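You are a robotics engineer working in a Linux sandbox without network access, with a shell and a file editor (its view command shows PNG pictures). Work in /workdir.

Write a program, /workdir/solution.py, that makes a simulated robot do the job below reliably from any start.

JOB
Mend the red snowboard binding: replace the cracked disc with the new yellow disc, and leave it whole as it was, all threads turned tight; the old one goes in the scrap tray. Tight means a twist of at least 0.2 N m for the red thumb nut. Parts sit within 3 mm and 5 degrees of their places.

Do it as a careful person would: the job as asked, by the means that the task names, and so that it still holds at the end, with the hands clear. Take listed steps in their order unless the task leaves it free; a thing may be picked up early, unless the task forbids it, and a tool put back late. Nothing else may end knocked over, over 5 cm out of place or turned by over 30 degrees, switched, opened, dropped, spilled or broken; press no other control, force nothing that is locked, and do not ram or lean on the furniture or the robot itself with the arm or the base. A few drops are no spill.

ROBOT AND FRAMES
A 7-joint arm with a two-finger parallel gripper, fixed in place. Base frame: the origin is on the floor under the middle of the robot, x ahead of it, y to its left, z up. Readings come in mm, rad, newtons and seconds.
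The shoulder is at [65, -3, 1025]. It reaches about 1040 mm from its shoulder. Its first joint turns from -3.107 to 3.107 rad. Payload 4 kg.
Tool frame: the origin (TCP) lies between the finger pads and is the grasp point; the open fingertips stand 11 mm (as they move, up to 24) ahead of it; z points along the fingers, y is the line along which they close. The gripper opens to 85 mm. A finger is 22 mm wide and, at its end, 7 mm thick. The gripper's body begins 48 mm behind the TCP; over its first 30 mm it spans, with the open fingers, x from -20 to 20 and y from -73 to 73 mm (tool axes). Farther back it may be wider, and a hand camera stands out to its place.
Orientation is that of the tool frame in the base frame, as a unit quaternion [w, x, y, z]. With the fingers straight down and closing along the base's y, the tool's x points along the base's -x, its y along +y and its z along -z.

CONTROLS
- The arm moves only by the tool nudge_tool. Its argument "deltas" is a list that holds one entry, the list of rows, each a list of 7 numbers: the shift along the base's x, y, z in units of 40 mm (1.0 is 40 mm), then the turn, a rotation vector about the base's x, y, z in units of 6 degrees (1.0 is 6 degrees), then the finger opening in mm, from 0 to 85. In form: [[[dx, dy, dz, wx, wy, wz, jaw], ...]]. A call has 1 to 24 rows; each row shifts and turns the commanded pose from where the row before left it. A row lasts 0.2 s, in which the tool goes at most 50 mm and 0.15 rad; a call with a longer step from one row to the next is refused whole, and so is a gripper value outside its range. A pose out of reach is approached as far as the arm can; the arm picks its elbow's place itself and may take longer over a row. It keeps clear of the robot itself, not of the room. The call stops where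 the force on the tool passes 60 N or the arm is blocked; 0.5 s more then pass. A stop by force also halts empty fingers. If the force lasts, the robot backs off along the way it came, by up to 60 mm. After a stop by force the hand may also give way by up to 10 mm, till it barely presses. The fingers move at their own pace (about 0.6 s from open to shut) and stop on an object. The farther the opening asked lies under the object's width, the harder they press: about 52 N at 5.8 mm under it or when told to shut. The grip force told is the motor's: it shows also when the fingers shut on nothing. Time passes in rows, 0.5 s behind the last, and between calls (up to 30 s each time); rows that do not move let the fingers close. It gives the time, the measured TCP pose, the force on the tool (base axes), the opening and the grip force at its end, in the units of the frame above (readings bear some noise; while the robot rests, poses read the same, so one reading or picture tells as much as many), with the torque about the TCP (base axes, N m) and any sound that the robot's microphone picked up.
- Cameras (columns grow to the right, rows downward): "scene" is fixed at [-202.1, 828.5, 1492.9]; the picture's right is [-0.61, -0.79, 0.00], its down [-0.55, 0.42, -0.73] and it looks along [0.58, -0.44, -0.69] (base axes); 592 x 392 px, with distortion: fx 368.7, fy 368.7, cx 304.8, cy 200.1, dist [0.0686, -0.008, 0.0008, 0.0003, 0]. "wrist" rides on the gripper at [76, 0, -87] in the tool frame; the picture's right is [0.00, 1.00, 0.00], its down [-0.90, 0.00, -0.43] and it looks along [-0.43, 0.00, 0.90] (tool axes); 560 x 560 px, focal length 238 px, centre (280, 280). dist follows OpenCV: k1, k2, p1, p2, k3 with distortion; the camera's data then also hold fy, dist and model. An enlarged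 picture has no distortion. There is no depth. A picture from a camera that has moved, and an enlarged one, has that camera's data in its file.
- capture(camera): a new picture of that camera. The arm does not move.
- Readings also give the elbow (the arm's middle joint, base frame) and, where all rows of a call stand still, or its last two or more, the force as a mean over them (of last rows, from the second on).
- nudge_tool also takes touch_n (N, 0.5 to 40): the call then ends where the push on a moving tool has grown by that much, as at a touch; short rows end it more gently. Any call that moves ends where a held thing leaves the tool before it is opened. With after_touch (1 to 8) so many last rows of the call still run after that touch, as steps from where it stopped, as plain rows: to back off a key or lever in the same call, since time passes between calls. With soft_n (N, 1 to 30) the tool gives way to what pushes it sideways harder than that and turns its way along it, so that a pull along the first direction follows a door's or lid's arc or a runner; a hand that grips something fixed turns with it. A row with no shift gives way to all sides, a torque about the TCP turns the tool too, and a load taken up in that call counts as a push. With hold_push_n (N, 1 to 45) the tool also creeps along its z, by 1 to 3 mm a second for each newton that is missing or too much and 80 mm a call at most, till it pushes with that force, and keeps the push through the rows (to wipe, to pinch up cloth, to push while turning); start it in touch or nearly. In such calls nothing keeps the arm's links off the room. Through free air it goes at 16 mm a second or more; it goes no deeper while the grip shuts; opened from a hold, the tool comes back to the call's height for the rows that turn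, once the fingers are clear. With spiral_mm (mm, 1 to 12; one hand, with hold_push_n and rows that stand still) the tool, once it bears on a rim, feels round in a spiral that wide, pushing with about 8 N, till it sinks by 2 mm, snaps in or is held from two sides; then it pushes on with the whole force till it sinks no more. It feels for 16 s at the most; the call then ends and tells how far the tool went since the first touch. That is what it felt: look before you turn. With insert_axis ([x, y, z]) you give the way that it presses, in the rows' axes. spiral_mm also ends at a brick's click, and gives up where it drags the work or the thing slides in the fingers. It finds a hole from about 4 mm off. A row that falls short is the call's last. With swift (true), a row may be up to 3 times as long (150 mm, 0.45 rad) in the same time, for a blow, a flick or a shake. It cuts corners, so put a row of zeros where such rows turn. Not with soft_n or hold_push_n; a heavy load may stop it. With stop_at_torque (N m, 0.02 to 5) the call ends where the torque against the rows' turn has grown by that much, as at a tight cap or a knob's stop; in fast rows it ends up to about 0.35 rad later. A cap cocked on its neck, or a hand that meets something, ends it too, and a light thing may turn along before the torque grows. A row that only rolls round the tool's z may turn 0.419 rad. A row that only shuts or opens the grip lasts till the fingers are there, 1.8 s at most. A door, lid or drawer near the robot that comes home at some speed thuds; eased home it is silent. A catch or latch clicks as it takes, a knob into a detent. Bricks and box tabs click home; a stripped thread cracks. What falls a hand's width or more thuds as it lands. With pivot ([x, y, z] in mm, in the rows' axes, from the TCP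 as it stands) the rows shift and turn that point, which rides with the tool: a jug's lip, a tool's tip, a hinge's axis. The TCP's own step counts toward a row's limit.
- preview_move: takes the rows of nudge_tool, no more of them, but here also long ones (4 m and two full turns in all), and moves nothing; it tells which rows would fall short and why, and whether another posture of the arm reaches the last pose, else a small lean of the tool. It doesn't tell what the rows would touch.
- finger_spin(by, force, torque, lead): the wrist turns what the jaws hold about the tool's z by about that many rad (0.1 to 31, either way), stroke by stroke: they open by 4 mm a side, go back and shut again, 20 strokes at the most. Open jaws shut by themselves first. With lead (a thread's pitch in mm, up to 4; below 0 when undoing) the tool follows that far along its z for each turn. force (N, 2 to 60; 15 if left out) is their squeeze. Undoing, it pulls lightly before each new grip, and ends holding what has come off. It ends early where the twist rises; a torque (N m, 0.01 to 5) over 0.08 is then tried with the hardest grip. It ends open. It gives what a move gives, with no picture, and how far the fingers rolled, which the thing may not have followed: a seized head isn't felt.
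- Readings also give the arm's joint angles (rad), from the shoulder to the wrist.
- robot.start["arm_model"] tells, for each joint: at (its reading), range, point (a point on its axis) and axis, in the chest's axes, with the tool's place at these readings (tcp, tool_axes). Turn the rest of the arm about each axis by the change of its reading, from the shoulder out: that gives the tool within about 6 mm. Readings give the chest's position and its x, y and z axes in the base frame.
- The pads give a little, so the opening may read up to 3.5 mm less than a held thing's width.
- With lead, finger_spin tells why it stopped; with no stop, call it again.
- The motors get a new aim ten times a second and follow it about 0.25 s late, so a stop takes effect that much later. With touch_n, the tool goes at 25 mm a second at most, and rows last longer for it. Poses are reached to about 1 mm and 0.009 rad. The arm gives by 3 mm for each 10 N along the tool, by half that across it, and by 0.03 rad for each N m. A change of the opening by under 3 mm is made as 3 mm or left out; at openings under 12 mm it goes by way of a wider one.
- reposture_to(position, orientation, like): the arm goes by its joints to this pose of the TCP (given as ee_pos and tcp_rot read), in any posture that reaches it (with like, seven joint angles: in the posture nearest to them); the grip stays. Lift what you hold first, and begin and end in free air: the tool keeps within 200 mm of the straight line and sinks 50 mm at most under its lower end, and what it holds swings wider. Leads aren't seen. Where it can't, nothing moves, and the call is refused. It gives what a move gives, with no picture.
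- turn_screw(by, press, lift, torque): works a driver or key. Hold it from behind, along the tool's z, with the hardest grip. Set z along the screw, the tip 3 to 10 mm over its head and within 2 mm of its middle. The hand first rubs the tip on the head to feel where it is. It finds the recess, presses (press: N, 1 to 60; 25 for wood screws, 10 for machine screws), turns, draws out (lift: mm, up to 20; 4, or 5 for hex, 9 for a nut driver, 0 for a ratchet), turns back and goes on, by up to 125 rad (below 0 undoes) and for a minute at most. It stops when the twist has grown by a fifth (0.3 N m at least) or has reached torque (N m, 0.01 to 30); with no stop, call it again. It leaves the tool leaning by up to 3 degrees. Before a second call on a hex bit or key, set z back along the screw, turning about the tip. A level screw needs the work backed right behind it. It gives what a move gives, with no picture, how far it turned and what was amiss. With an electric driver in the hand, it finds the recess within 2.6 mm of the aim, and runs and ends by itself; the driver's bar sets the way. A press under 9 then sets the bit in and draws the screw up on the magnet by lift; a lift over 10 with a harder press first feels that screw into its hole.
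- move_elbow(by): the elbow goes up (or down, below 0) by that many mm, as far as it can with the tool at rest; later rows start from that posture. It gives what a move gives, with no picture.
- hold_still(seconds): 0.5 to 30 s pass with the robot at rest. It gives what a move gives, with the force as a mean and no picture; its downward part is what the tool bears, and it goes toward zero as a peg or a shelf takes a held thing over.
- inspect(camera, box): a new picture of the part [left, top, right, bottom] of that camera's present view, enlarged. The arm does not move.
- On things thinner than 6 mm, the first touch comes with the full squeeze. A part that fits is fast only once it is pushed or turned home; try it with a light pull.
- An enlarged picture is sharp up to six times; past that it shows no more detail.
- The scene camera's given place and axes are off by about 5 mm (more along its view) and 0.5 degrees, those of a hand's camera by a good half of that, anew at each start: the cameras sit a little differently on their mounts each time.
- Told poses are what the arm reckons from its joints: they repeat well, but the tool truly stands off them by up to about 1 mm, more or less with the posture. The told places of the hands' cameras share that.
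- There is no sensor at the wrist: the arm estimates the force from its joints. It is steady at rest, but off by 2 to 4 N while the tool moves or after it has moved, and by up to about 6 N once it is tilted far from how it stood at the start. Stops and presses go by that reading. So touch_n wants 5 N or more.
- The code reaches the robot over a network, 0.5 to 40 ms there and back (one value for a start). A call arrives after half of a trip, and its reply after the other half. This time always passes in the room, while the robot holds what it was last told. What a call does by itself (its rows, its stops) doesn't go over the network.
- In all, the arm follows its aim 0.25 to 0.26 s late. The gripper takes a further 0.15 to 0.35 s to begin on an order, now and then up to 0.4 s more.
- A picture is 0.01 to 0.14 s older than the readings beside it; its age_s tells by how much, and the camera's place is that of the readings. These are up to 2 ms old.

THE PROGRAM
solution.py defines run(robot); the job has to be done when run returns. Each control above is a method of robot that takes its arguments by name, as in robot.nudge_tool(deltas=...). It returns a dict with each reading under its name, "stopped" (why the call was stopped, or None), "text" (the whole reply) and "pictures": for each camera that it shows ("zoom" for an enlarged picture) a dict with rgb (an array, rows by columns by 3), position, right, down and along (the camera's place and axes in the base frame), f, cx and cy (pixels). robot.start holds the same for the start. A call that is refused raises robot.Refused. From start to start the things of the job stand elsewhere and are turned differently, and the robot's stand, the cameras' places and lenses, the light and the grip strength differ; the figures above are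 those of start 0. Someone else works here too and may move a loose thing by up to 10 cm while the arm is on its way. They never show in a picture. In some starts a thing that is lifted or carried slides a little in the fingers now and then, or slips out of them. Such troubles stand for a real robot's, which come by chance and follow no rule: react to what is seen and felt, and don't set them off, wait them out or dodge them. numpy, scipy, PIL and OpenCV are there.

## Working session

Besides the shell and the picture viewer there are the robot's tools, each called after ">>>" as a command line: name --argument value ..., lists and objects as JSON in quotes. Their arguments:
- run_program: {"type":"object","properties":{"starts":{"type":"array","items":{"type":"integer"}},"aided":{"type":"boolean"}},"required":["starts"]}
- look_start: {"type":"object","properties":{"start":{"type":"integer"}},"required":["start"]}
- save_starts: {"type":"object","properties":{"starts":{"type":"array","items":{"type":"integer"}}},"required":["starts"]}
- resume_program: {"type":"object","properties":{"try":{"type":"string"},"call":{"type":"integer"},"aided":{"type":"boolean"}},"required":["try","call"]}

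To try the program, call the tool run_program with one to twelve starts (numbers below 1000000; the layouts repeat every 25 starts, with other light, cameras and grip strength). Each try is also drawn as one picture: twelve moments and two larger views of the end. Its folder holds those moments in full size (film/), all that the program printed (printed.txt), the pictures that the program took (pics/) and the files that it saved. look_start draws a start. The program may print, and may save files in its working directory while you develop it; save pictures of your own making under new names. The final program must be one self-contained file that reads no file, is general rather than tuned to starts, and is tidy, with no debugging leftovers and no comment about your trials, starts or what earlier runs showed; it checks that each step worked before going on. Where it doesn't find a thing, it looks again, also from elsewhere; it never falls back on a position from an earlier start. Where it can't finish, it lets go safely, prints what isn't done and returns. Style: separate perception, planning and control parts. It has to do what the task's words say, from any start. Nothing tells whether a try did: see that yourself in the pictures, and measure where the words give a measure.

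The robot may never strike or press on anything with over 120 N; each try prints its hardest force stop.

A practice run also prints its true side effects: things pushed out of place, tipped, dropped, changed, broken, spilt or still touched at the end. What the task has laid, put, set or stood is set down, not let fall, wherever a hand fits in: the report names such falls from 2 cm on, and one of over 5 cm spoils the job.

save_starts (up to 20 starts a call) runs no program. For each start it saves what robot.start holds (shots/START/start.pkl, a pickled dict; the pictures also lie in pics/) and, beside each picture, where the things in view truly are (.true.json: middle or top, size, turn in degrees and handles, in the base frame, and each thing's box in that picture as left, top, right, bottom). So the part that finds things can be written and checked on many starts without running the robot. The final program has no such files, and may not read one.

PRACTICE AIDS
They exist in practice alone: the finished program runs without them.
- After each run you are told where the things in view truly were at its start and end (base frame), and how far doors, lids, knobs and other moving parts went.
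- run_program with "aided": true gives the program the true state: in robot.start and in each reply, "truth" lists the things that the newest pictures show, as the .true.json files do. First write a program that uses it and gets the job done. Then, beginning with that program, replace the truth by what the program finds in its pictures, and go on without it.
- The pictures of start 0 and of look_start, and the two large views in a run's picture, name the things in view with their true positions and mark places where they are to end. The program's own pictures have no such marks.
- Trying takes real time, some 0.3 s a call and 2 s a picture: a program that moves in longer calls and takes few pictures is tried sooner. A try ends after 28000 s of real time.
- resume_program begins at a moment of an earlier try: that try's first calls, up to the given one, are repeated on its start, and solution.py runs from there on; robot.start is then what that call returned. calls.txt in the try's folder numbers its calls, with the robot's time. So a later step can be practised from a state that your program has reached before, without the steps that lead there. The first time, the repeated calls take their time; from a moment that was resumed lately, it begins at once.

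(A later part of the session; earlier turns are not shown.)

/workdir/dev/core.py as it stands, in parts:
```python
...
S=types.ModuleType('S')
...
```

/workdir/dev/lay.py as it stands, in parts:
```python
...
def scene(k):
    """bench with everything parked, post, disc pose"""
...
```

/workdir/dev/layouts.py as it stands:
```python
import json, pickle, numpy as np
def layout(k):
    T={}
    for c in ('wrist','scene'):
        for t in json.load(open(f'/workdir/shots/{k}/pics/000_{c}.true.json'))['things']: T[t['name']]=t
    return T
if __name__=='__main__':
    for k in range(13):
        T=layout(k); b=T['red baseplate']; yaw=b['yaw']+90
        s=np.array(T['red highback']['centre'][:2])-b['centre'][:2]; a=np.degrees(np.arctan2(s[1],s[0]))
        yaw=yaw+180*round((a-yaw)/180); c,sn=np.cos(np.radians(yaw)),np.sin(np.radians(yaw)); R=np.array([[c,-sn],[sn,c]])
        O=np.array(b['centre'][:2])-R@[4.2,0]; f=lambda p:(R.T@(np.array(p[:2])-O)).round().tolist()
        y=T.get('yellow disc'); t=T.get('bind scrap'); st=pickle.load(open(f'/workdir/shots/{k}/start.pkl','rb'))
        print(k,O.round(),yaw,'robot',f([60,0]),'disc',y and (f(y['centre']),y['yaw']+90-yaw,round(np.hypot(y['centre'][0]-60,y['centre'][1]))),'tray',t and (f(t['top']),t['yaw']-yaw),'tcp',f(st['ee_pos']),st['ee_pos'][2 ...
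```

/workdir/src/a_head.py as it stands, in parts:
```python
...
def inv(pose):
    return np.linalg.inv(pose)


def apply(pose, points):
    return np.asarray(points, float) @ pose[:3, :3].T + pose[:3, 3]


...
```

```bash
cd /workdir; for f in dev/dbg.py dev/res.py dev/e7.py dev/e8.py dev/lay.py dev/t24.py dev/t25.py dev/mki.py dev/inject.py dev/brief.sh dev/ed.py; do echo "#### $f"; cat $f; done
```

```text
#### dev/dbg.py
# ---- debugging harness (never part of the final program)
import pickle, time, functools, traceback
np.set_printoptions(suppress=True, linewidth=200, precision=1)
LOG=open('log.txt','w')
DBG = dict(job=None, n=0, truth={}, depth=0, t0=time.time())
def pp(P): return 'None' if P is None else f"{P[:3,3].round(1)}{rotvec(P).round(1)}".replace('  ',' ')
def say(*a):
    j=DBG['job']; print(f"[{j.arm.reply['time_s']:.0f}]"+' '*DBG['depth'],*a,flush=True,file=LOG)
def state():
    a=DBG['job'].arm; lean,fac=lean_and_facing(a.tool)
    return f"p={a.tool[:3,3]} l={lean[:2].round()} f={fac:.0f} F={a.force.round()} w={a.width}"
TN={'strap':'red strap','highback':'red highback','footbed':'red-striped footbed','thumb nut':'red thumb nut','cracked disc':'cracked disc','yellow disc':'yellow disc','scrap tray':'bind scrap','baseplate':'red baseplate'}
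def true_of(part):
    a=DBG['job'].arm; out=[]
    for x in DBG['truth'] or []:
        if x['name'].startswith(TN.get(part.name,'?')):
            out.append((apply(inv(a.frame),x.get('centre',x.get('top'))),x))
    if not out or part.pose is None: return ''
    c,x=min(out,key=lambda o:length(o[0]-part.middle))
    return f"TRUTH-err {(part.middle-c).round(1)} dyaw {wrap(heading((a.frame@part.pose)[:3,0])-x.get('yaw',0),90):.1f} tilt {tilt_of(part.pose):.1f}/{x.get('tilt')}"
class Spy:
    def __init__(s,r): s.r=r; s.start=r.start; s.Refused=r.Refused
    def __getattr__(s,n):
        f=getattr(s.r,n)
        def g(**k):
            r=f(**k)
            if r.get('truth') and n in('capture','inspect'):
                t=r['truth']; DBG['truth']=t['things'] if isinstance(t,dict) else t
            if n=='move_elbow': say('move_elbow',k,np.degrees(r['joint angles']).round())
            if n not in('capture','inspect','preview_move'):
                ex=[l[:130] for l in r['text'].split('\n') if l and not l.startswith(('time_s','ee_pos','tcp_rot','wrist_','grip_w','grasp_f','joint a','elbow','chest','truth','joints allow','mean force','stops so far'))]; ex=[l.split('; the commanded')[0].replace('changed by as much as was asked','touch') for l in ex]
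                if ex and DBG['job']: print(f"[{r['time_s']:.0f}]"+' '*DBG['depth'],'  !',' | '.join(ex).replace('the force on the tool','F'),flush=True,file=LOG)
            return r
        return g
def overlay(views,bodies,name):
    ims=[]
    for v in views:
        im=np.ascontiguousarray((255*(np.clip(v.image[...,:3],0,255)/255)**.8).astype(np.uint8))
        cov=Cover(v,bodies+v.hand())
        if bodies:
            o=Outline(v,*bodies[0],cov)
            for q in o.pixels: cv2.circle(im,tuple(q.round().astype(int).tolist()),1,(0,255,0),-1)
        ims.append(im)
    cv2.imwrite(name+'.jpg',np.hstack(ims)[...,::-1],[cv2.IMWRITE_JPEG_QUALITY,80])
def dump(tag,views,mesh,pose,others,**extra):
    DBG['n']+=1; name=f"{DBG['n']:03d}_{tag}"; j=DBG['job']
    overlay(views,([(mesh,pose)] if pose is not None else [])+list(others),name)
    pickle.dump(dict(views=[dict(pic=v.pic,pose=v.pose,tool=v.tool,jaw=v.jaw,balance=v.balance) for v in views],pose=pose,frame=j.arm.frame,post=j.reach.post,
        parts=[(p.name,p.pose) for p in j.bench.parts],truth=DBG['truth'],load=j.load and j.load.name,**extra),open(name+'.pkl','wb'))
    return name[:3]
_vi=View.__init__
def _v(s,picture,pose,balance=(1,1,1),tool=None,jaw=None): _vi(s,picture,pose,balance,tool,jaw); s.pic=picture; s.balance=balance; DBG['view']=s
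View.__init__=_v
_fit=fit
def fit(*a,**k):
    r=_fit(*a,**k); DBG['fit']=(a[0],a[1],r[0],a[3],r[1],a[2]); return r
_rec=recognise
def recognise(views,mesh,material,others,point,*a,**k):
    t=time.time(); r=_rec(views,mesh,material,others,point,*a,**k); say('recognise',dump('rec',views,mesh,r[0],others,point=point,material=material),np.round(point),pp(r[0]),round(r[1],2),f'{time.time()-t:.0f}s'); return r
_fih=find_in_hand
def find_in_hand(view,mesh,pose,others):
    r=_fih(view,mesh,pose,others); d=inv(view.tool)@r[0]@inv(pose)@view.tool
    say('in-hand',dump('hand',[view],mesh,r[0],others,start=pose),'moved',pp(d),round(r[1],2)); return r
_spots=spots
def spots(view,mesh,material,others,*a,**k):
    r=_spots(view,mesh,material,others,*a,**k)
    if DBG['job'] and not DBG.get('quiet'): say('spots',dump('spots',[view],mesh,None,[],material=material),[p.round().tolist() for p in r])
    return r
def trace(cls,name,after=None,before=True):
    if not hasattr(cls,name): return
    f=getattr(cls,name)
    @functools.wraps(f)
    def g(s,*a,**k):
        if before: say(name,*[x.name for x in a if isinstance(x,Part)])
        DBG['depth']+=1
        try: r=f(s,*a,**k)
        except Exception as e:
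            DBG['depth']-=1
            if not getattr(e,'said',0): say('EXC in',name,repr(e),state()); e.said=1
            raise
        DBG['depth']-=1
        if after: after(s,r,*a)
        return r
    setattr(cls,name,g)
def _conf(s,r,part,*a):
    if 'fit' in DBG and part.pose is not None:
        v,m,p,o,ag,p0=DBG['fit']; say('confirm',part.name,dump('conf',v,m,p,o,start=p0),r,round(ag,2),'moved',np.round(apart(p,p0,m.middle),1),pp(p),true_of(part))
def _cal(s,r,*a):
    v,m,p,o,ag,p0=DBG['fit']; say('calibrate',dump('cal',v,m,HOME,o),pp(p),round(ag,2),'post',s.reach.post.round(),'z',s.arm.frame[2,3].round(2),true_of(s.bench.baseplate))
trace(Worker,'calibrate',_cal,False); trace(Worker,'confirm',_conf,False)
trace(Worker,'search',lambda s,r,p,*a:say('found',pp(p.pose),true_of(p))); trace(Worker,'bring')
trace(Worker,'take',lambda s,r,p,t:say('take',r,'cost',round(t.cost),state(),'goal',pp(t.goal)),False)
trace(Worker,'sight_load',lambda s,r:say('  load',pp(s.load.pose),true_of(s.load)),False)
trace(Worker,'let_go',lambda s,r,*a:say('let go',state()),False)
for n in ('press','is_held_down','tighten','feel'): trace(Arm,n,lambda s,r,*a,n=n:say(n,np.round(r,1) if n=='feel' else r,state()),False)
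def _tr(s,r,*a):
    sag=s.reach.elbow_sag(s.tool,apply(inv(s.frame),s.reply['elbow']))
    if sag>20: say('sag',round(sag),np.degrees(s.reply['joint angles']).round(),state())
trace(Arm,'travel',_tr,False)
trace(Worker,'find_tray',lambda s,r:say('tray',pp(s.bench.tray.pose),true_of(s.bench.tray)))
trace(Worker,'lower_into',lambda s,r,*a:say('lower_into',r,state()),False)
_ji=Job.__init__
def _j(s,robot): _ji(s,robot); DBG['job']=s
Job.__init__=_j
_run=run
def run(robot):
    try: _run(Spy(robot))
    except Exception: traceback.print_exc(); traceback.print_exc(file=LOG)
    print('real',round(time.time()-DBG['t0']),'cpu',round(time.process_time()))
for n in ('lift','set_down'): trace(Worker,n,lambda s,r,*a,n=n:r or say(n,'FAILED',state()),False)
for n in ('start_thread','screw_on','seat','click_home'): trace(Job,n,lambda s,r,*a,n=n:say(n,r if r else 'FAILED'),False)
trace(Job,'measure_baseplate',lambda s,r:say('baseplate',pp(s.bench.baseplate.pose)),False)
trace(Worker,'put_aside'); trace(Worker,'make_room')
trace(Part,'mistrust',lambda s,r,g:say('MISSED',s.name,g.width,DBG.get('shut')),False)
trace(Arm,'set_jaw',lambda s,r,o:DBG.update(shut=s.width) if o==0 else 0,False)
_so=Planner.stopover
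def _s(s,part,goals):
    t=time.time(); r=_so(s,part,goals); say('STOPOVER',part.name,pp(part.pose),'->',r and (pp(r.goal),pp(r.grip.pose),round(r.cost)),f'{time.time()-t:.0f}s'); return r
Planner.stopover=_s
trace(Arm,'untangle',lambda s,r:say('UNTANGLED',np.degrees(s.reply['joint angles']).round(),state()),False)
trace(Arm,'can_travel',lambda s,r,c:r or say('CANNOT TRAVEL',np.degrees(s.reply['joint angles']).round(),state(),pp(c[-1])),False)
#### dev/res.py
# ---- practice only: rebuild the job's state at a resumed moment from the truth
def resumed(robot, centre, yaw):
    robot=Spy(robot); shot=robot.capture(camera='wrist'); robot.start=dict(robot.start,pictures=shot['pictures'])
    j=Job(robot); j.arm.reframe(shift(*centre,771.6)@rot_z(yaw)@shift(-4.2,0,0)); j.arm.jaw=j.arm.width
    b=j.bench
    for q in (b.strap,b.highback,b.footbed,*b.nuts): q.pose=q.park; q.fast=False
    b.tray.pose=shift(-75,400,-32)@rot_z(90); b.old_disc.pose=b.tray.pose@shift(0,0,3.5); b.old_disc.fast=b.new_disc.fast=False
    return j
def seen(j,name,cam='scene'):
    j.arm.robot.capture(camera=cam)
    out=[(apply(inv(j.arm.frame),x['centre']),x['yaw']+90-heading(j.arm.frame[:3,0]),x.get('tilt')) for x in DBG['truth'] if x['name'].startswith(name)]
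    return out or (seen(j,name,'wrist') if cam=='scene' else [])
#### dev/e7.py

def run(robot):
    j=resumed(robot,(452,494),45); a=j.arm; b=j.bench
    def where(d,name,z):
        c,y,t=min(seen(j,name),key=lambda s:length(s[0]-d.middle)); d.pose=shift(*c[:2],z)@rot_z(y); return f"{name} {c[:2]} yaw {y:.0f} tilt {t}"
    b.new_disc.pose=shift(48,264.5,-32.5)@rot_z(85)
    a.move(backed(a.aim,80)); d=b.old_disc; print(where(d,'cracked',-28.5))
    j.bring(d,[shift(70,390,-32.5)@rot_z(y) for y in (10,20,30,190,200,210)],j.set_down); a.move(backed(a.aim,60)); print(where(d,'cracked',-32.5))
    def slide(d,name,z,force,way,top):
        room=j.planner.room(d); best=None; top=apply(d.pose,top)
        for f in range(-180,180,15):
            for t in (0,10,20,30,40,-10,-20,-30):
                g=low_grip(0,f,t,0,0); tool=shift(*top)@g.pose
                s=j.reach.strain(tool)+j.reach.strain(shift(*way,0)@tool)+j.reach.strain(backed(tool,45))+abs(t)/5
                if s<(best[0] if best else 1e9) and j.planner.has_room(room,tool,g) and j.planner.has_room(room,shift(*way,0)@tool,g): best=s,tool,f,t
        if not best: print('no way'); return
        tool=best[1]; print('press',force,way,best[2:])
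        j.go(backed(tool,45),0); a.settle(raised(tool,6)); print(' feel',round(a.feel(raised(tool,-5),5),1),state())
        a.move(raised(a.tool,-0.3*force-0.5),3); print(' pressed',state())
        a.move(shift(*way,0)@a.aim,5); print(' slid',state())
        a.move(raised(a.aim,8)); a.move(backed(a.aim,80)); print(where(d,name,z))
    for force,way,top in ((6,(30,20),(0,0,17)),(4,(0,30),(0,0,17)),(10,(-40,0),(0,0,17)),(6,(30,-20),(14,0,17)),(6,(-30,0),(0,28,7.7))):
        slide(d,'cracked',-32.5,force,way,top)
    for force,way,top in ((6,(-20,20),(0,0,10)),(4,(20,-20),(0,0,10))):
        slide(b.nuts[0],'red thumb',0,force,way,top)
#### dev/e8.py

def run(robot):
    j=resumed(robot,(452,494),45); a=j.arm; b=j.bench
    b.new_disc.pose=shift(48,264.5,-32.5)@rot_z(85)
    a.move(backed(a.aim,80)); n=b.nuts[0]
    for k in range(4):
        t0=a.reply['time_s']; n.pose=n.pose@NUT_OVER; say('FLIP',k)
        try: j.bring(n,[n.park@t for t in yaws(360,30)],j.set_down)
        except Trouble as e: print('trouble',e); break
        print(k,round(a.reply['time_s']-t0),[(c.round(),t) for c,y,t in seen(j,'red thumb','wrist')])
#### dev/lay.py
from core import *
from layouts import layout
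import re,os
def _report():
    out={}
    for k in range(25):
        T=layout(k); out[k]=T
    return out
EXTRA={14:dict(tray=((113,651),-45))}
def scene(k):
    """bench with everything parked, post, disc pose"""
    T=layout(k); bp=T['red baseplate']; yaw=bp['yaw']+90
    s=np.array(T['red highback']['centre'][:2])-bp['centre'][:2]; yaw+=180*round((S.heading(s)-yaw)/180)
    F=S.shift(*bp['centre'][:2],772)@S.rot_z(yaw)@S.shift(-4.2,0,0); post=S.apply(S.inv(F),(60,0,1025))
    b=S.Bench(); y=T.get('yellow disc'); tr=T.get('bind scrap')
    if y is None or tr is None:
        for f in sorted(glob.glob(f'/workdir/runs/0*_start*/*_rec.pkl'),reverse=True):
            if int(re.search(r'start(\d+)',f)[1])%25==k:
                t={x['name']:x for x in pickle.load(open(f,'rb'))['truth'] or []}
                y=y or t.get('yellow disc'); tr=tr or t.get('bind scrap')
                if y and tr: break
        if k in EXTRA: tr=dict(top=[*EXTRA[k]['tray'][0],744],yaw=EXTRA[k]['tray'][1])
    b.new_disc.pose=S.shift(*S.apply(S.inv(F),y['centre'])[:2],-32.5)@S.rot_z(y['yaw']+90-yaw)
    b.tray.pose=S.shift(*S.apply(S.inv(F),tr['top'])[:2],-32)@S.rot_z(tr['yaw']-yaw); b.old_disc.pose=b.tray.pose@S.shift(0,0,3.5)
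    for q in (b.strap,b.highback,b.footbed,*b.nuts): q.pose=q.park; q.fast=False
    return b,S.Planner(b,S.Reach(post)),F
def describe(P,part,t):
    if not t: return 'NONE'
    tool=part.pose@t.grip.pose; ask=S.wrap(S.lean_and_facing(t.grip.pose)[1],90)
    return f"w{t.grip.width} ask{ask:.0f} tilt{S.tilt_of(tool@S.DOWNWARD):.0f} c{t.cost:.0f} {P.reach.wrist_angles(tool).round()}"
if __name__=='__main__':
    for k in range(25):
        b,P,F=scene(k); d=b.new_disc; G=[S.HOME,S.rot_z(180)]
        plain=[g for g in d.grips if abs(S.wrap(S.lean_and_facing(g.pose)[1],90))<1]
        print(k,P.reach.post[:2].round(),d.middle[:2].round(),'r',round(S.length((d.middle-P.reach.post)[:2])),'bar',round(S.wrap(S.heading(d.pose[:3,0])-P.reach.outward(d.middle),180)),'tray',b.tray.middle[:2].round(),'|',describe(P,d,P.transfer(d,d.pose,G,d.grips)),'|',describe(P,d,P.transfer(d,d.pose,G,plain)),'|',describe(P,d,P.transfer(d,d.pose,G,[g for g in plain if g.width<50])),flush=True)
#### dev/t24.py
from lay import *
G=[S.HOME,S.rot_z(180)]
def cross(tilts,back=0,opening=43): return [S.low_grip(S.FLANGE_TOP+.6,f,t,30,opening,back=back) for f in (0,180) for t in tilts]
def lengthw(tilts): return [S.low_grip(S.FLANGE_TOP-.9,f,t,80,85) for f in (90,270) for t in tilts]
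T=(0,10,15,20,25,30,35,40,45,50,56,62,-15,-30)
sets=dict(cross=cross(T),wide=cross(T,0,66),far=cross(T,-15),farther=cross(T,-25),near=cross(T,15),length=lengthw(T))
for k,at in ((17,None),(18,None),(17,(47,267)),(18,(51,285))):
    b,P,F=scene(k); d=b.new_disc; room=P.room(d); p0=d.pose if at is None else S.shift(*at,-32.5); out=P.reach.outward(p0[:3,3])
    print(k,p0[:2,3].round(),'bar',round(S.wrap(S.heading(p0[:3,0])-out,180)))
    for n,gs in sets.items():
        row=''
        for a in range(-90,90,5):
            pose=S.shift(*p0[:3,3])@S.rot_z(out+a)
            r=[P.strain(pose@g.pose,33)<np.inf for g in gs]
            row+='#' if any(ok and P.has_room(room,pose@g.pose,g) for ok,g in zip(r,gs)) else '-' if any(r) else '.'
        print(f'{n:8s}',row[:18],row[18:])
#### dev/t25.py
from lay import *
posts=[]
for k in range(25):
    b,P,F=scene(k)
    if all(S.length(P.reach.post-q)>12 for q in posts): posts.append(P.reach.post)
print([p[:2].round().tolist() for p in posts])
b,P,F=scene(17); n=b.nuts[0]; b.new_disc.pose=S.HOME; b.nuts[1].pose=None if len(sys.argv)>1 else b.nuts[1].pose
room=P.room(n)
def good(R,tool): return all(R.strain(t,S.SAFE_DROOP+7)<np.inf for t in (tool,S.raised(tool,40),S.backed(tool,45)))
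sites=[(x,y,0) for x in (-15,0) for y in (-100,-120,-140,-160,-180,-200,-220)]+[(-132,y,-32) for y in (-40,20,70)]+[(-150,y,-32) for y in (-40,20,70)]+[(132,y,-32) for y in (20,-60)]+[(0,135,29),(0,210,4),(-75,-60,0),(80,80,0)]
for site in sites:
    out=f'{str(site):18s}'
    for tilt,base in ((42,S.HOME),(50,S.HOME),(58,S.HOME),(42,S.rot_y(80)),(50,S.rot_y(80)),(58,S.rot_y(80))):
        g=S.low_grip(1.8,0,tilt,24,34); tools=[]
        for yaw in range(0,360,10):
            pose=S.rot_z(yaw)@base; c=S.apply(pose,n.mesh.points); pose=S.shift(*site)@S.shift(*-(c.min(0)+c.max(0))[:2]/2,-c[:,2].min())@pose
            if P.has_room(room,pose@g.pose,g): tools.append(pose@g.pose)
        cnt=[sum(good(S.Reach(p),t) for t in tools) for p in posts]
        out+=' '+''.join(str(min(c,9)) for c in cnt)
    print(out,flush=True)
#### dev/mki.py
import sys,pickle,os
plan,stop=eval(sys.argv[1]),sys.argv[2]
keys={}
for k in plan:
    p=pickle.load(open(f'/workdir/shots/{k}/start.pkl','rb'))['pictures']['scene']; keys[k]=[*map(float,p['position']),float(p['f'])]
open('/tmp/inj.py','w').write(open('/workdir/dev/inject.py').read().replace('__KEYS__',repr(keys)).replace('__PLAN__',repr(plan)).replace('__STOP__',repr(stop)))
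os.system('/workdir/dev/mk.sh dev/dbg.py /tmp/inj.py')
#### dev/inject.py
# ---- practice only: drop loads on purpose to exercise the recoveries
KEYS=__KEYS__
PLAN=__PLAN__
STOP=__STOP__
_travel=Arm.travel
def _inj(s,corners,step):
    j=DBG['job']
    if s.reply['time_s']>1900 and not DBG.get('late'): DBG['late']=1; raise Trouble('time limit')
    if j.load and apart(s.aim,corners[-1])[0]>60:
        for item in DBG['todo']:
            if item[0]==j.load.name:
                item[1]-=1
                if item[1]==0:
                    poses=[]
                    for a,b in zip([s.aim]+corners,corners): poses+=s.reach.route(a,b,step)+[b]
                    xy=np.array([length((q-poses[0])[:2,3]) for q in poses]); cut=int(np.argmax(xy>=item[2]*xy.max()))
                    cut=max(cut-2,0); s.send(poses[:cut]); s.jaw=min(s.width+14,85); s.send(poses[cut:cut+4] or [s.aim]*2)
                    say('INJECT drop',j.load.name,state()); raise Slipped
    return _travel(s,corners,step)
Arm.travel=_inj
def _harness(s,kind,attr,dx,dy,yaw):
    p=getattr(s.bench,attr); new=shift(dx,dy,0)@about(p.middle,rot_z(yaw))@p.pose; say('INJECT',kind,attr)
    if kind=='belief': p.pose=new
    if kind=='push': s.bring(p,[new],s.slide_to,lambda _:True)
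_steps=Job.steps
def _st(s):
    p=s.arm.robot.start['pictures']['scene']; k=min(KEYS,key=lambda k:length(np.subtract(KEYS[k],[*p['position'],p['f']]))); DBG['todo']=[list(x) for x in PLAN.get(k,[])] if length(np.subtract(KEYS[k],[*p['position'],p['f']]))<.01 else []
    for name,step in _steps(s):
        if STOP and name.startswith(STOP): break
        for item in DBG.get('todo',[]):
            if item[0]=='@' and name.startswith(item[1]) and not DBG.get(str(item)):
                DBG[str(item)]=1; yield 'harness',partial(_harness,s,item[2],*item[3:])
        yield name,step
    yield 'last look',lambda:s.face((0,-40,0),380) and s.eyes.wrist()
Job.steps=_st
#### dev/brief.sh
#!/bin/bash
# brief.sh run : the unusual lines of each log
for d in $(ls -dv /workdir/runs/$1_start*); do echo "== $(basename $d) $(tail -1 $d/log.txt | cut -c1-8) $(head -c 300 $d/printed.txt | tr '\n' ' ')"
python3 - $d <<'P'
import sys,re
L=open(sys.argv[1]+'/log.txt').read().split('\n')
for l in L:
    odd=re.search(r'EXC|UNTANGLED|CANNOT|FAILED|MISSED|make_room|STOPOVER|put_aside|False|Error|INJECT|search (?!yellow)|left the tool|thud|crack\b|blocked|force',l) and 'is_held_down' not in l
    m=re.search(r'in-hand \d+ moved \[(.*?)\]\[(.*?)\] ([\d.]+)',l)
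    if m: odd=max(abs(float(x)) for x in m[1].split())>2.5 or max(abs(float(x)) for x in m[2].split())>3 or float(m[3])<.62
    m=re.search(r'confirm.* True ([\d.]+) moved \[(.*?)\]',l)
    if m: odd=float(m[1])<.76 or float(m[2].split()[0])>3
    if odd: print(re.sub(' +',' ',l)[:190])
P
done
#### dev/ed.py
def sub(p,a,b):
    p='/workdir/'+p; t=open(p).read(); assert t.count(a)==1,(p,a,t.count(a)); open(p,'w').write(t.replace(a,b))
def between(p,a,b,new):
    p='/workdir/'+p; t=open(p).read(); i=t.index(a); j=t.index(b,i) if b else len(t); open(p,'w').write(t[:i]+new+t[j:])
```

```bash
cd /workdir/dev; cat core.py | head -40; time python3 lay.py
```

```text
import sys, types, glob, pickle
sys.path.insert(0,'/workdir/dev')
import numpy as np, cv2
np.set_printoptions(suppress=True, precision=2, linewidth=200)
S=types.ModuleType('S')
exec(compile(''.join(open(f).read() for f in sorted(glob.glob('/workdir/src/*.py'))),'S','exec'),S.__dict__)
def draw(view, bodies, scale=1, outl=None, hand=False):
    im=(255*(np.clip(view.image[...,:3],0,255)/255)**.75).astype(np.uint8)
    im=cv2.resize(im,None,fx=scale,fy=scale,interpolation=cv2.INTER_CUBIC)
    cov=S.Cover(view,list(bodies)+view.hand())
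    for m,p in bodies:
        o=S.Outline(view,m,p,cov)
        for q,h in zip(o.pixels,o.hued): cv2.circle(im,tuple(((q+.5)*scale-.5).round().astype(int).tolist()),1 if scale>1 else 0,(0,255,0) if h else (0,255,255),-1)
    if hand:
        g=np.stack(np.meshgrid(np.arange(0,560,5),np.arange(0,560,5)),-1).reshape(-1,2)
        for q in g[cov.first(g)[1]==S.HAND]: cv2.circle(im,tuple((q*scale).astype(int).tolist()),0,(255,0,255),-1)
    return im
def sheet(ims, cols=3, f='/workdir/pics/m.png'):
    h=max(i.shape[0] for i in ims); w=max(i.shape[1] for i in ims)
    W=np.zeros((h*((len(ims)+cols-1)//cols),w*cols,3),np.uint8)
    for k,i in enumerate(ims): W[(k//cols)*h:(k//cols)*h+i.shape[0],(k%cols)*w:(k%cols)*w+i.shape[1]]=i
    cv2.imwrite(f,W[...,::-1])

MOUNT=np.eye(4); MOUNT[:3,:3]=np.array([[0,1,0],[-.9029,0,-.4299],[-.4299,0,.9029]]).T; MOUNT[:3,3]=76.3,0,-86.8
def told(pic):
    C=np.eye(4); C[:3,:3]=np.array([pic['right'],pic['down'],pic['along']]).T; C[:3,3]=pic['position']; return C
def load(f,mount=MOUNT,frame=np.eye(4),balance=(1,1,1)):
    d=pickle.load(open(f,'rb')); T=S.inv(frame)@d['tool']
    scene=d['pic']['rgb'].shape[0]!=560
    v=S.View(d['pic'],S.inv(d['frame']@frame)@told(d['pic']) if scene else T@mount,balance,T,d['jaw']); v.d=d; return v
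def pp(P): return f"{P[:3,3].round(2)} {S.rotvec(P).round(2)}"
def case(f):
    d=pickle.load(open(f,'rb')); d['V']=[S.View(v['pic'],v['pose'],v['balance'],v['tool'],v['jaw']) for v in d['views']]
    b=S.Bench()
    for p,(n,pose) in zip(b.parts,d['parts']): p.pose=pose
    d['bench']=b; d['T']={x['name']:x for x in d['truth'] or []}; return d
def agree_im(d, mesh=None, k=0):
    b=d['bench']; v=d['V'][k]; pose=d['pose']
    part=min((p for p in b.parts[1:] if p.pose is not None),key=lambda p:np.abs(p.pose-pose).sum()+(0 if mesh is None or p.name==mesh else 1e6))
    cov=S.Cover(v,[(part.mesh,pose)]+b.bodies(part)+v.hand()); w=max(3.0,v.scale(S.apply(pose,part.mesh.middle)))
0 [-523.   28.] [193. 170.] r 730 bar -86 tray [-75. 400.] | w80 ask0 tilt10 c37 [57. 57.] | w80 ask0 tilt10 c37 [57. 57.] | NONE
1 [-472.  -72.] [183. 247.] r 729 bar -86 tray [ 40. 438.] | w80 ask0 tilt10 c38 [57. 57.] | w80 ask0 tilt10 c38 [57. 57.] | NONE
2 [-472.  -72.] [221. 327.] r 800 bar 41 tray [-27. 365.] | w30 ask0 tilt30 c40 [51. 43.] | w30 ask0 tilt30 c40 [51. 43.] | w30 ask0 tilt30 c40 [51. 43.]
3 [-455.  -80.] [116. 488.] r 805 bar 71 tray [-75. 400.] | w80 ask0 tilt20 c54 [56. 55.] | w80 ask0 tilt20 c54 [56. 55.] | NONE
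4 [-522.   78.] [182. 320.] r 745 bar -43 tray [-75. 400.] | w30 ask0 tilt10 c20 [69. 68.] | w30 ask0 tilt10 c20 [69. 68.] | w30 ask0 tilt10 c20 [69. 68.]
5 [-572. -122.] [127. 361.] r 850 bar -61 tray [-75. 400.] | w80 ask-0 tilt30 c64 [54. 49.] | w80 ask-0 tilt30 c64 [54. 49.] | NONE
6 [-622.  -23.] [164. 311.] r 854 bar -76 tray [-25. 371.] | w80 ask0 tilt30 c60 [44. 43.] | w80 ask0 tilt30 c60 [44. 43.] | NONE
7 [-573.  -23.] [179. 391.] r 858 bar -23 tray [-75. 400.] | w30 ask0 tilt30 c49 [50. 47.] | w30 ask0 tilt30 c49 [50. 47.] | w30 ask0 tilt30 c49 [50. 47.]
8 [-573.  -23.] [128. 388.] r 812 bar -13 tray [-75. 400.] | w30 ask0 tilt20 c33 [57. 56.] | w30 ask0 tilt20 c33 [57. 56.] | w30 ask0 tilt20 c33 [57. 56.]
9 [-472.  -72.] [196. 327.] r 779 bar 40 tray [-75. 400.] | w30 ask0 tilt20 c34 [60. 56.] | w30 ask0 tilt20 c34 [60. 56.] | w30 ask0 tilt20 c34 [60. 56.]
10 [-572.  -73.] [167. 318.] r 836 bar -19 tray [-74. 400.] | w30 ask0 tilt25 c40 [53. 52.] | w30 ask0 tilt25 c40 [53. 52.] | w30 ask0 tilt25 c40 [53. 52.]
11 [-622.  -72.] [107. 375.] r 855 bar 4 tray [-75. 400.] | w30 ask0 tilt30 c43 [40. 40.] | w30 ask0 tilt30 c43 [40. 40.] | w30 ask0 tilt30 c43 [40. 40.]
12 [-572.  -73.] [146. 444.] r 884 bar 79 tray [-74. 400.] | w80 ask0 tilt35 c68 [39. 38.] | w80 ask0 tilt35 c68 [39. 38.] | NONE
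13 [-523.  -73.] [161. 417.] r 841 bar 34 tray [-75. 400.] | w30 ask0 tilt30 c47 [55. 49.] | w30 ask0 tilt30 c47 [55. 49.] | w30 ask0 tilt30 c47 [55. 49.]
14 [-573.  -23.] [180. 368.] r 848 bar -65 tray [-75. 400.] | w80 ask-0 tilt30 c62 [49. 45.] | w80 ask-0 tilt30 c62 [49. 45.] | NONE
15 [-522.  -23.] [ 69. 412.] r 733 bar -20 tray [-74. 400.] | w30 ask0 tilt10 c19 [60. 60.] | w30 ask0 tilt10 c19 [60. 60.] | w30 ask0 tilt10 c19 [60. 60.]
16 [-472.   78.] [107. 344.] r 638 bar -20 tray [-75. 400.] | w30 ask0 tilt0 c8 [60. 60.] | w30 ask0 tilt0 c8 [60. 60.] | w30 ask0 tilt0 c8 [60. 60.]
17 [-622.  -72.] [ 92. 314.] r 812 bar -47 tray [-75. 400.] | w80 ask-15 tilt25 c68 [51. 48.] | NONE | NONE
18 [-622.  -72.] [ 71. 333.] r 803 bar 85 tray [-75. 400.] | w80 ask15 tilt20 c64 [53. 53.] | NONE | NONE
19 [-523.   77.] [122. 302.] r 683 bar 47 tray [ 78. 458.] | w30 ask0 tilt0 c7 [70. 70.] | w30 ask0 tilt0 c7 [70. 70.] | w30 ask0 tilt0 c7 [70. 70.]
20 [-572.   77.] [136. 450.] r 800 bar 8 tray [-74. 400.] | w30 ask0 tilt20 c32 [52. 52.] | w30 ask0 tilt20 c32 [52. 52.] | w30 ask0 tilt20 c32 [52. 52.]
21 [-455.  -80.] [ 81. 370.] r 700 bar 16 tray [-75. 400.] | w30 ask0 tilt0 c9 [75. 75.] | w30 ask0 tilt0 c9 [75. 75.] | w30 ask0 tilt0 c9 [75. 75.]
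22 [-622.  -72.] [119. 315.] r 836 bar -72 tray [-75. 400.] | w80 ask-0 tilt25 c57 [54. 52.] | w80 ask-0 tilt25 c57 [54. 52.] | NONE
23 [-472.  -72.] [ 93. 345.] r 703 bar 56 tray [-75. 400.] | w30 ask0 tilt0 c10 [75. 75.] | w30 ask0 tilt0 c10 [75. 75.] | w30 ask0 tilt0 c10 [75. 75.]
24 [-572.   28.] [194. 381.] r 844 bar -25 tray [  1. 377.] | w30 ask0 tilt30 c46 [47. 44.] | w30 ask0 tilt30 c46 [47. 44.] | w30 ask0 tilt30 c46 [47. 44.]
real	0m14.066s
user	0m16.493s
sys	0m0.172s
```

```bash
cd /workdir; ls runs | tail -40
```

```text
023_start5
023_start54
023_start77
023_start79
023_start81
023_start83
023_start86
023_start9
024_start1
024_start3
025_start3
025_start6
026_start0
026_start102
026_start103
026_start105
026_start107
026_start110
026_start111
026_start112
026_start54
026_start79
026_start81
026_start83
027_start13
027_start14
027_start15
027_start16
027_start17
027_start18
027_start19
027_start20
027_start21
027_start22
027_start23
027_start24
028_start17
030_start17
031_start17
032_start17
```

```bash
cd /workdir/dev; cat > /tmp/q.py <<'E'
from lay import *
for k in (17,18,0,1):
    b,P,F=scene(k); T=layout(k)
    print(k,[(n,S.apply(S.inv(F),x.get('centre',x.get('top'))).round().tolist(),np.round(x.get('size',[])).tolist()) for n,x in T.items() if not n.startswith(('red','blue'))])
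E
PYTHONPATH=/workdir/dev python3 /tmp/q.py; grep -l "STOPOVER thumb" /workdir/runs/*/log.txt; grep -h "STOPOVER thumb" /workdir/runs/0[012]*/log.txt | cut -c1-200 | head -30
```

```text
/workdir/runs/019_start37/log.txt
/workdir/runs/020_start37/log.txt
/workdir/runs/020_start54/log.txt
/workdir/runs/022_start5/log.txt
/workdir/runs/022_start54/log.txt
/workdir/runs/023_start0/log.txt
/workdir/runs/023_start3/log.txt
/workdir/runs/023_start79/log.txt
/workdir/runs/026_start103/log.txt
/workdir/runs/026_start112/log.txt
/workdir/runs/032_start17/log.txt
[474]  STOPOVER thumb nut [ 35.8 -161.3  -0.1][-0. 0. 74.] -> None 5s
[626]  STOPOVER thumb nut [ -31.4 -227.8  0.1][-0. -0. 42.9] -> None 9s
[624]  STOPOVER thumb nut [ 40.2 -230.4  1.5][ -0.  0.1 105.3] -> None 10s
[662]  STOPOVER thumb nut [ 40.2 -230.4  1.5][ -0.  0.1 105.3] -> None 10s
[592]  STOPOVER thumb nut [ 37.7 -153.   0.2][-0.  0.1 0. ] -> ('[ -15. -120.  0.][ -0.  -0. -120.]', '[-10.1  0.  27.9][179.  0.  18.8]', 35) 10s
[616]  STOPOVER thumb nut [ 62.7 140.3 33.3][ -1.4 -77.2  0.8] -> None 12s
[621]  STOPOVER thumb nut [ 75. -182.8  0.2][0. 0. 1.3] -> None 32s
[641]  STOPOVER thumb nut [ 17.1 -43.3 15.3][ 0.1  0.6 131.5] -> ('[ -15. -120.  0.][ 0.  0. 150.]', '[-10.  -1.8 27.9][-14.6 167.4  1.5]', 35) 15s
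[647]  STOPOVER thumb nut [  0.4 -120.3  10.6][-179.9  0.2  -0.1] -> ('[-132.  20.  -21.9][-173.9 -46.4  -0. ]', '[ 0.  0. -16.1][ 0. 0. 20.]', 4) 23s
[701]  STOPOVER thumb nut [-131.9  19.3 -21.3][-173.5 -47.6  0.1] -> ('[-134.5  15.5 -14.6][-51.8 89.7 43.5]', '[-12.  2.1 -15.9][ 4.4 49.9 -9.4]', 53) 21s
[757]  STOPOVER thumb nut [-138.7  12.2 -16.3][-50.6 90.2 42.5] -> ('[-132.  16.2 -19.7][-37.5 37.5 84.2]', '[-20.3  3.6  5.8][ 9.6 109.7 -6.7]', 24) 43s
[807]  STOPOVER thumb nut [-136.9  14.4 -19. ][-46.9 80.9 46.3] -> ('[-129.4  24.4 -20. ][ 90.9 52.7 -91. ]', '[-15.7 -1.1  5. ][-71.1 66.3 -66.3]', 3) 15s
[863]  STOPOVER thumb nut [-125.  22.6 -19.6][ 90.5 52.8 -90.9] -> None 62s
[528]  STOPOVER thumb nut [ -38.1 -179.9  -0. ][ 0. -0.  0.7] -> ('[ -15. -120.  0.][ 0. 0. 30.]', '[ 8.8 -5.1 27.9][-170.  45.6  17.9]', 41) 13s
[543]  STOPOVER thumb nut [ 52.7 -195.3  0. ][-0.  0.  0.7] -> ('[ -15. -120.  0.][ 0.  0. 150.]', '[-9.3 0. 28.5][176.1  0.  37.4]', 58) 14sTraceback (most recent call last):
  File "/tmp/q.py", line 1, in <module>
    from lay import *
  File "/workdir/dev/lay.py", line 1, in <module>
    from core import *
  File "/workdir/dev/core.py", line 3, in <module>
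    import numpy as np, cv2
ModuleNotFoundError: No module named 'cv2'
```

>>> look_start --start 17

```text
time_s: 0.0
ee_pos: [418.2, 213.3, 1104.0]
tcp_rot: [-0.001, 0.0, 1.0, 0.0]
wrist_force: [-0.4, -0.2, -0.1]
wrist_torque: [0.04, -0.05, 0.0]
grip_width: 85.1
grasp_force: 0.1
joint angles: [0.22, 0.279, -0.435, 1.372, 0.117, 1.517, 2.496]
elbow: [172.1, 19.0, 1429.9]
chest position: [-0.2, 0.1, 1024.8]
chest axes: [[1.0, 0.0, 0.0], [0.0, 1.0, 0.0], [0.0, 0.0, 1.0]]
pictures: runs/033_start17/pics/000_scene.png, runs/033_start17/pics/000_wrist.png
```

View /workdir/runs/033_start17/pics/000_scene.png

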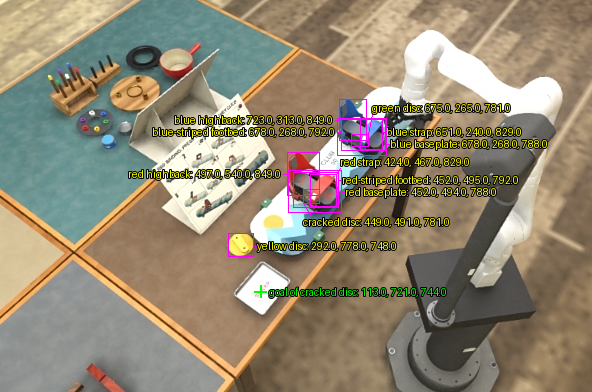

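```bash
cd /workdir/dev; cp /tmp/q.py q.py; python3 q.py; grep -v "in-hand\|  load\|recognise\|spots\|feel" ../runs/032_start17/log.txt | cut -c1-200 | head -50
```

```text
17 [('yellow disc', [92.0, 314.0, -24.0], [88.0, 88.0, 16.0]), ('cracked disc', [-0.0, -0.0, 9.0], [88.0, 88.0, 16.0]), ('bind scrap', [-75.0, 400.0, -28.0], [144.0, 119.0]), ('green disc', [-0.0, -320.0, 9.0], [88.0, 88.0, 16.0])]
18 [('yellow disc', [71.0, 333.0, -24.0], [88.0, 88.0, 16.0]), ('cracked disc', [1.0, 1.0, 9.0], [88.0, 88.0, 16.0]), ('bind scrap', [-75.0, 400.0, -28.0], [144.0, 119.0]), ('green disc', [-0.0, -320.0, 9.0], [88.0, 88.0, 16.0])]
0 [('yellow disc', [193.0, 170.0, -24.0], [88.0, 88.0, 16.0]), ('cracked disc', [-0.0, -0.0, 9.0], [88.0, 88.0, 16.0]), ('bind scrap', [-75.0, 400.0, -28.0], [144.0, 119.0]), ('scrap tray', [-75.0, 400.0, -20.0], [150.0, 125.0, 24.0])]
1 [('yellow disc', [183.0, 247.0, -24.0], [88.0, 88.0, 16.0]), ('cracked disc', [-0.0, 0.0, 9.0], [88.0, 88.0, 16.0]), ('bind scrap', [40.0, 438.0, -28.0], [144.0, 119.0])]
[453] FLIP 0
[453] bring thumb nut
[453]  STOPOVER thumb nut [  0. -120.  10.][180.  0.  0.] -> ('[-132.  20. -22.][173.9 -46.6  0. ]', '[ 0.  0. -16.1][ 0.  0. -10.]', 5) 18s
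[479]   confirm thumb nut 001 True 0.96 moved [1.3 3. ] [  1.1 -119.7  10.6][-179.9  4.8  0.1] TRUTH-err [1.1 0.5 0.2] dyaw 30.0 tilt 180.0/0
[489]  take True cost 5 p=[   1.5 -119.2   27.5] l=[ 0. -0.] f=11 F=[1. 0. 0.] w=24.0 goal [-132.  20. -22.][173.9 -46.6  0. ]
[499]      ! stopped in row 4: F touch
[501]   let go p=[-133.5   20.7   40.9] l=[-0. -2.] f=-20 F=[-1.  1.  0.] w=33.9
[502]   confirm thumb nut 004 True 0.97 moved [0.8 0.5] [-131.9  20.5 -21.4][-174.  45.9  0.1] TRUTH-err [ 1.  -0.7  0.2] dyaw 30.4 tilt 179.9/0
[502]  STOPOVER thumb nut [-131.9  20.5 -21.4][-174.  45.9  0.1] -> ('[-134.5  15.5 -14.6][-51.8 89.7 43.5]', '[-12.  -2.1 -15.9][-4.4 49.9 9.4]', 62) 15s
[522]   confirm thumb nut 005 True 0.97 moved [1.1 3.4] [-132.8  20.5 -20.7][-172.6  51.1  0.2] TRUTH-err [ 0.2 -0.7  0.9] dyaw 31.0 tilt 179.9/0
[530]  take True cost 62 p=[-142.    28.1   -4.9] l=[-31. -39.] f=-39 F=[-1.  3.  2.] w=24.8 goal [-134.5  15.5 -14.6][-51.8 89.7 43.5]
[541]   EXC in travel Refused('534.0827079829719 is not a number from -400 to 400') p=[-137.4    4.1   11.2] l=[ 31. -10.] f=-124 F=[0. 1. 0.] w=24.8
```

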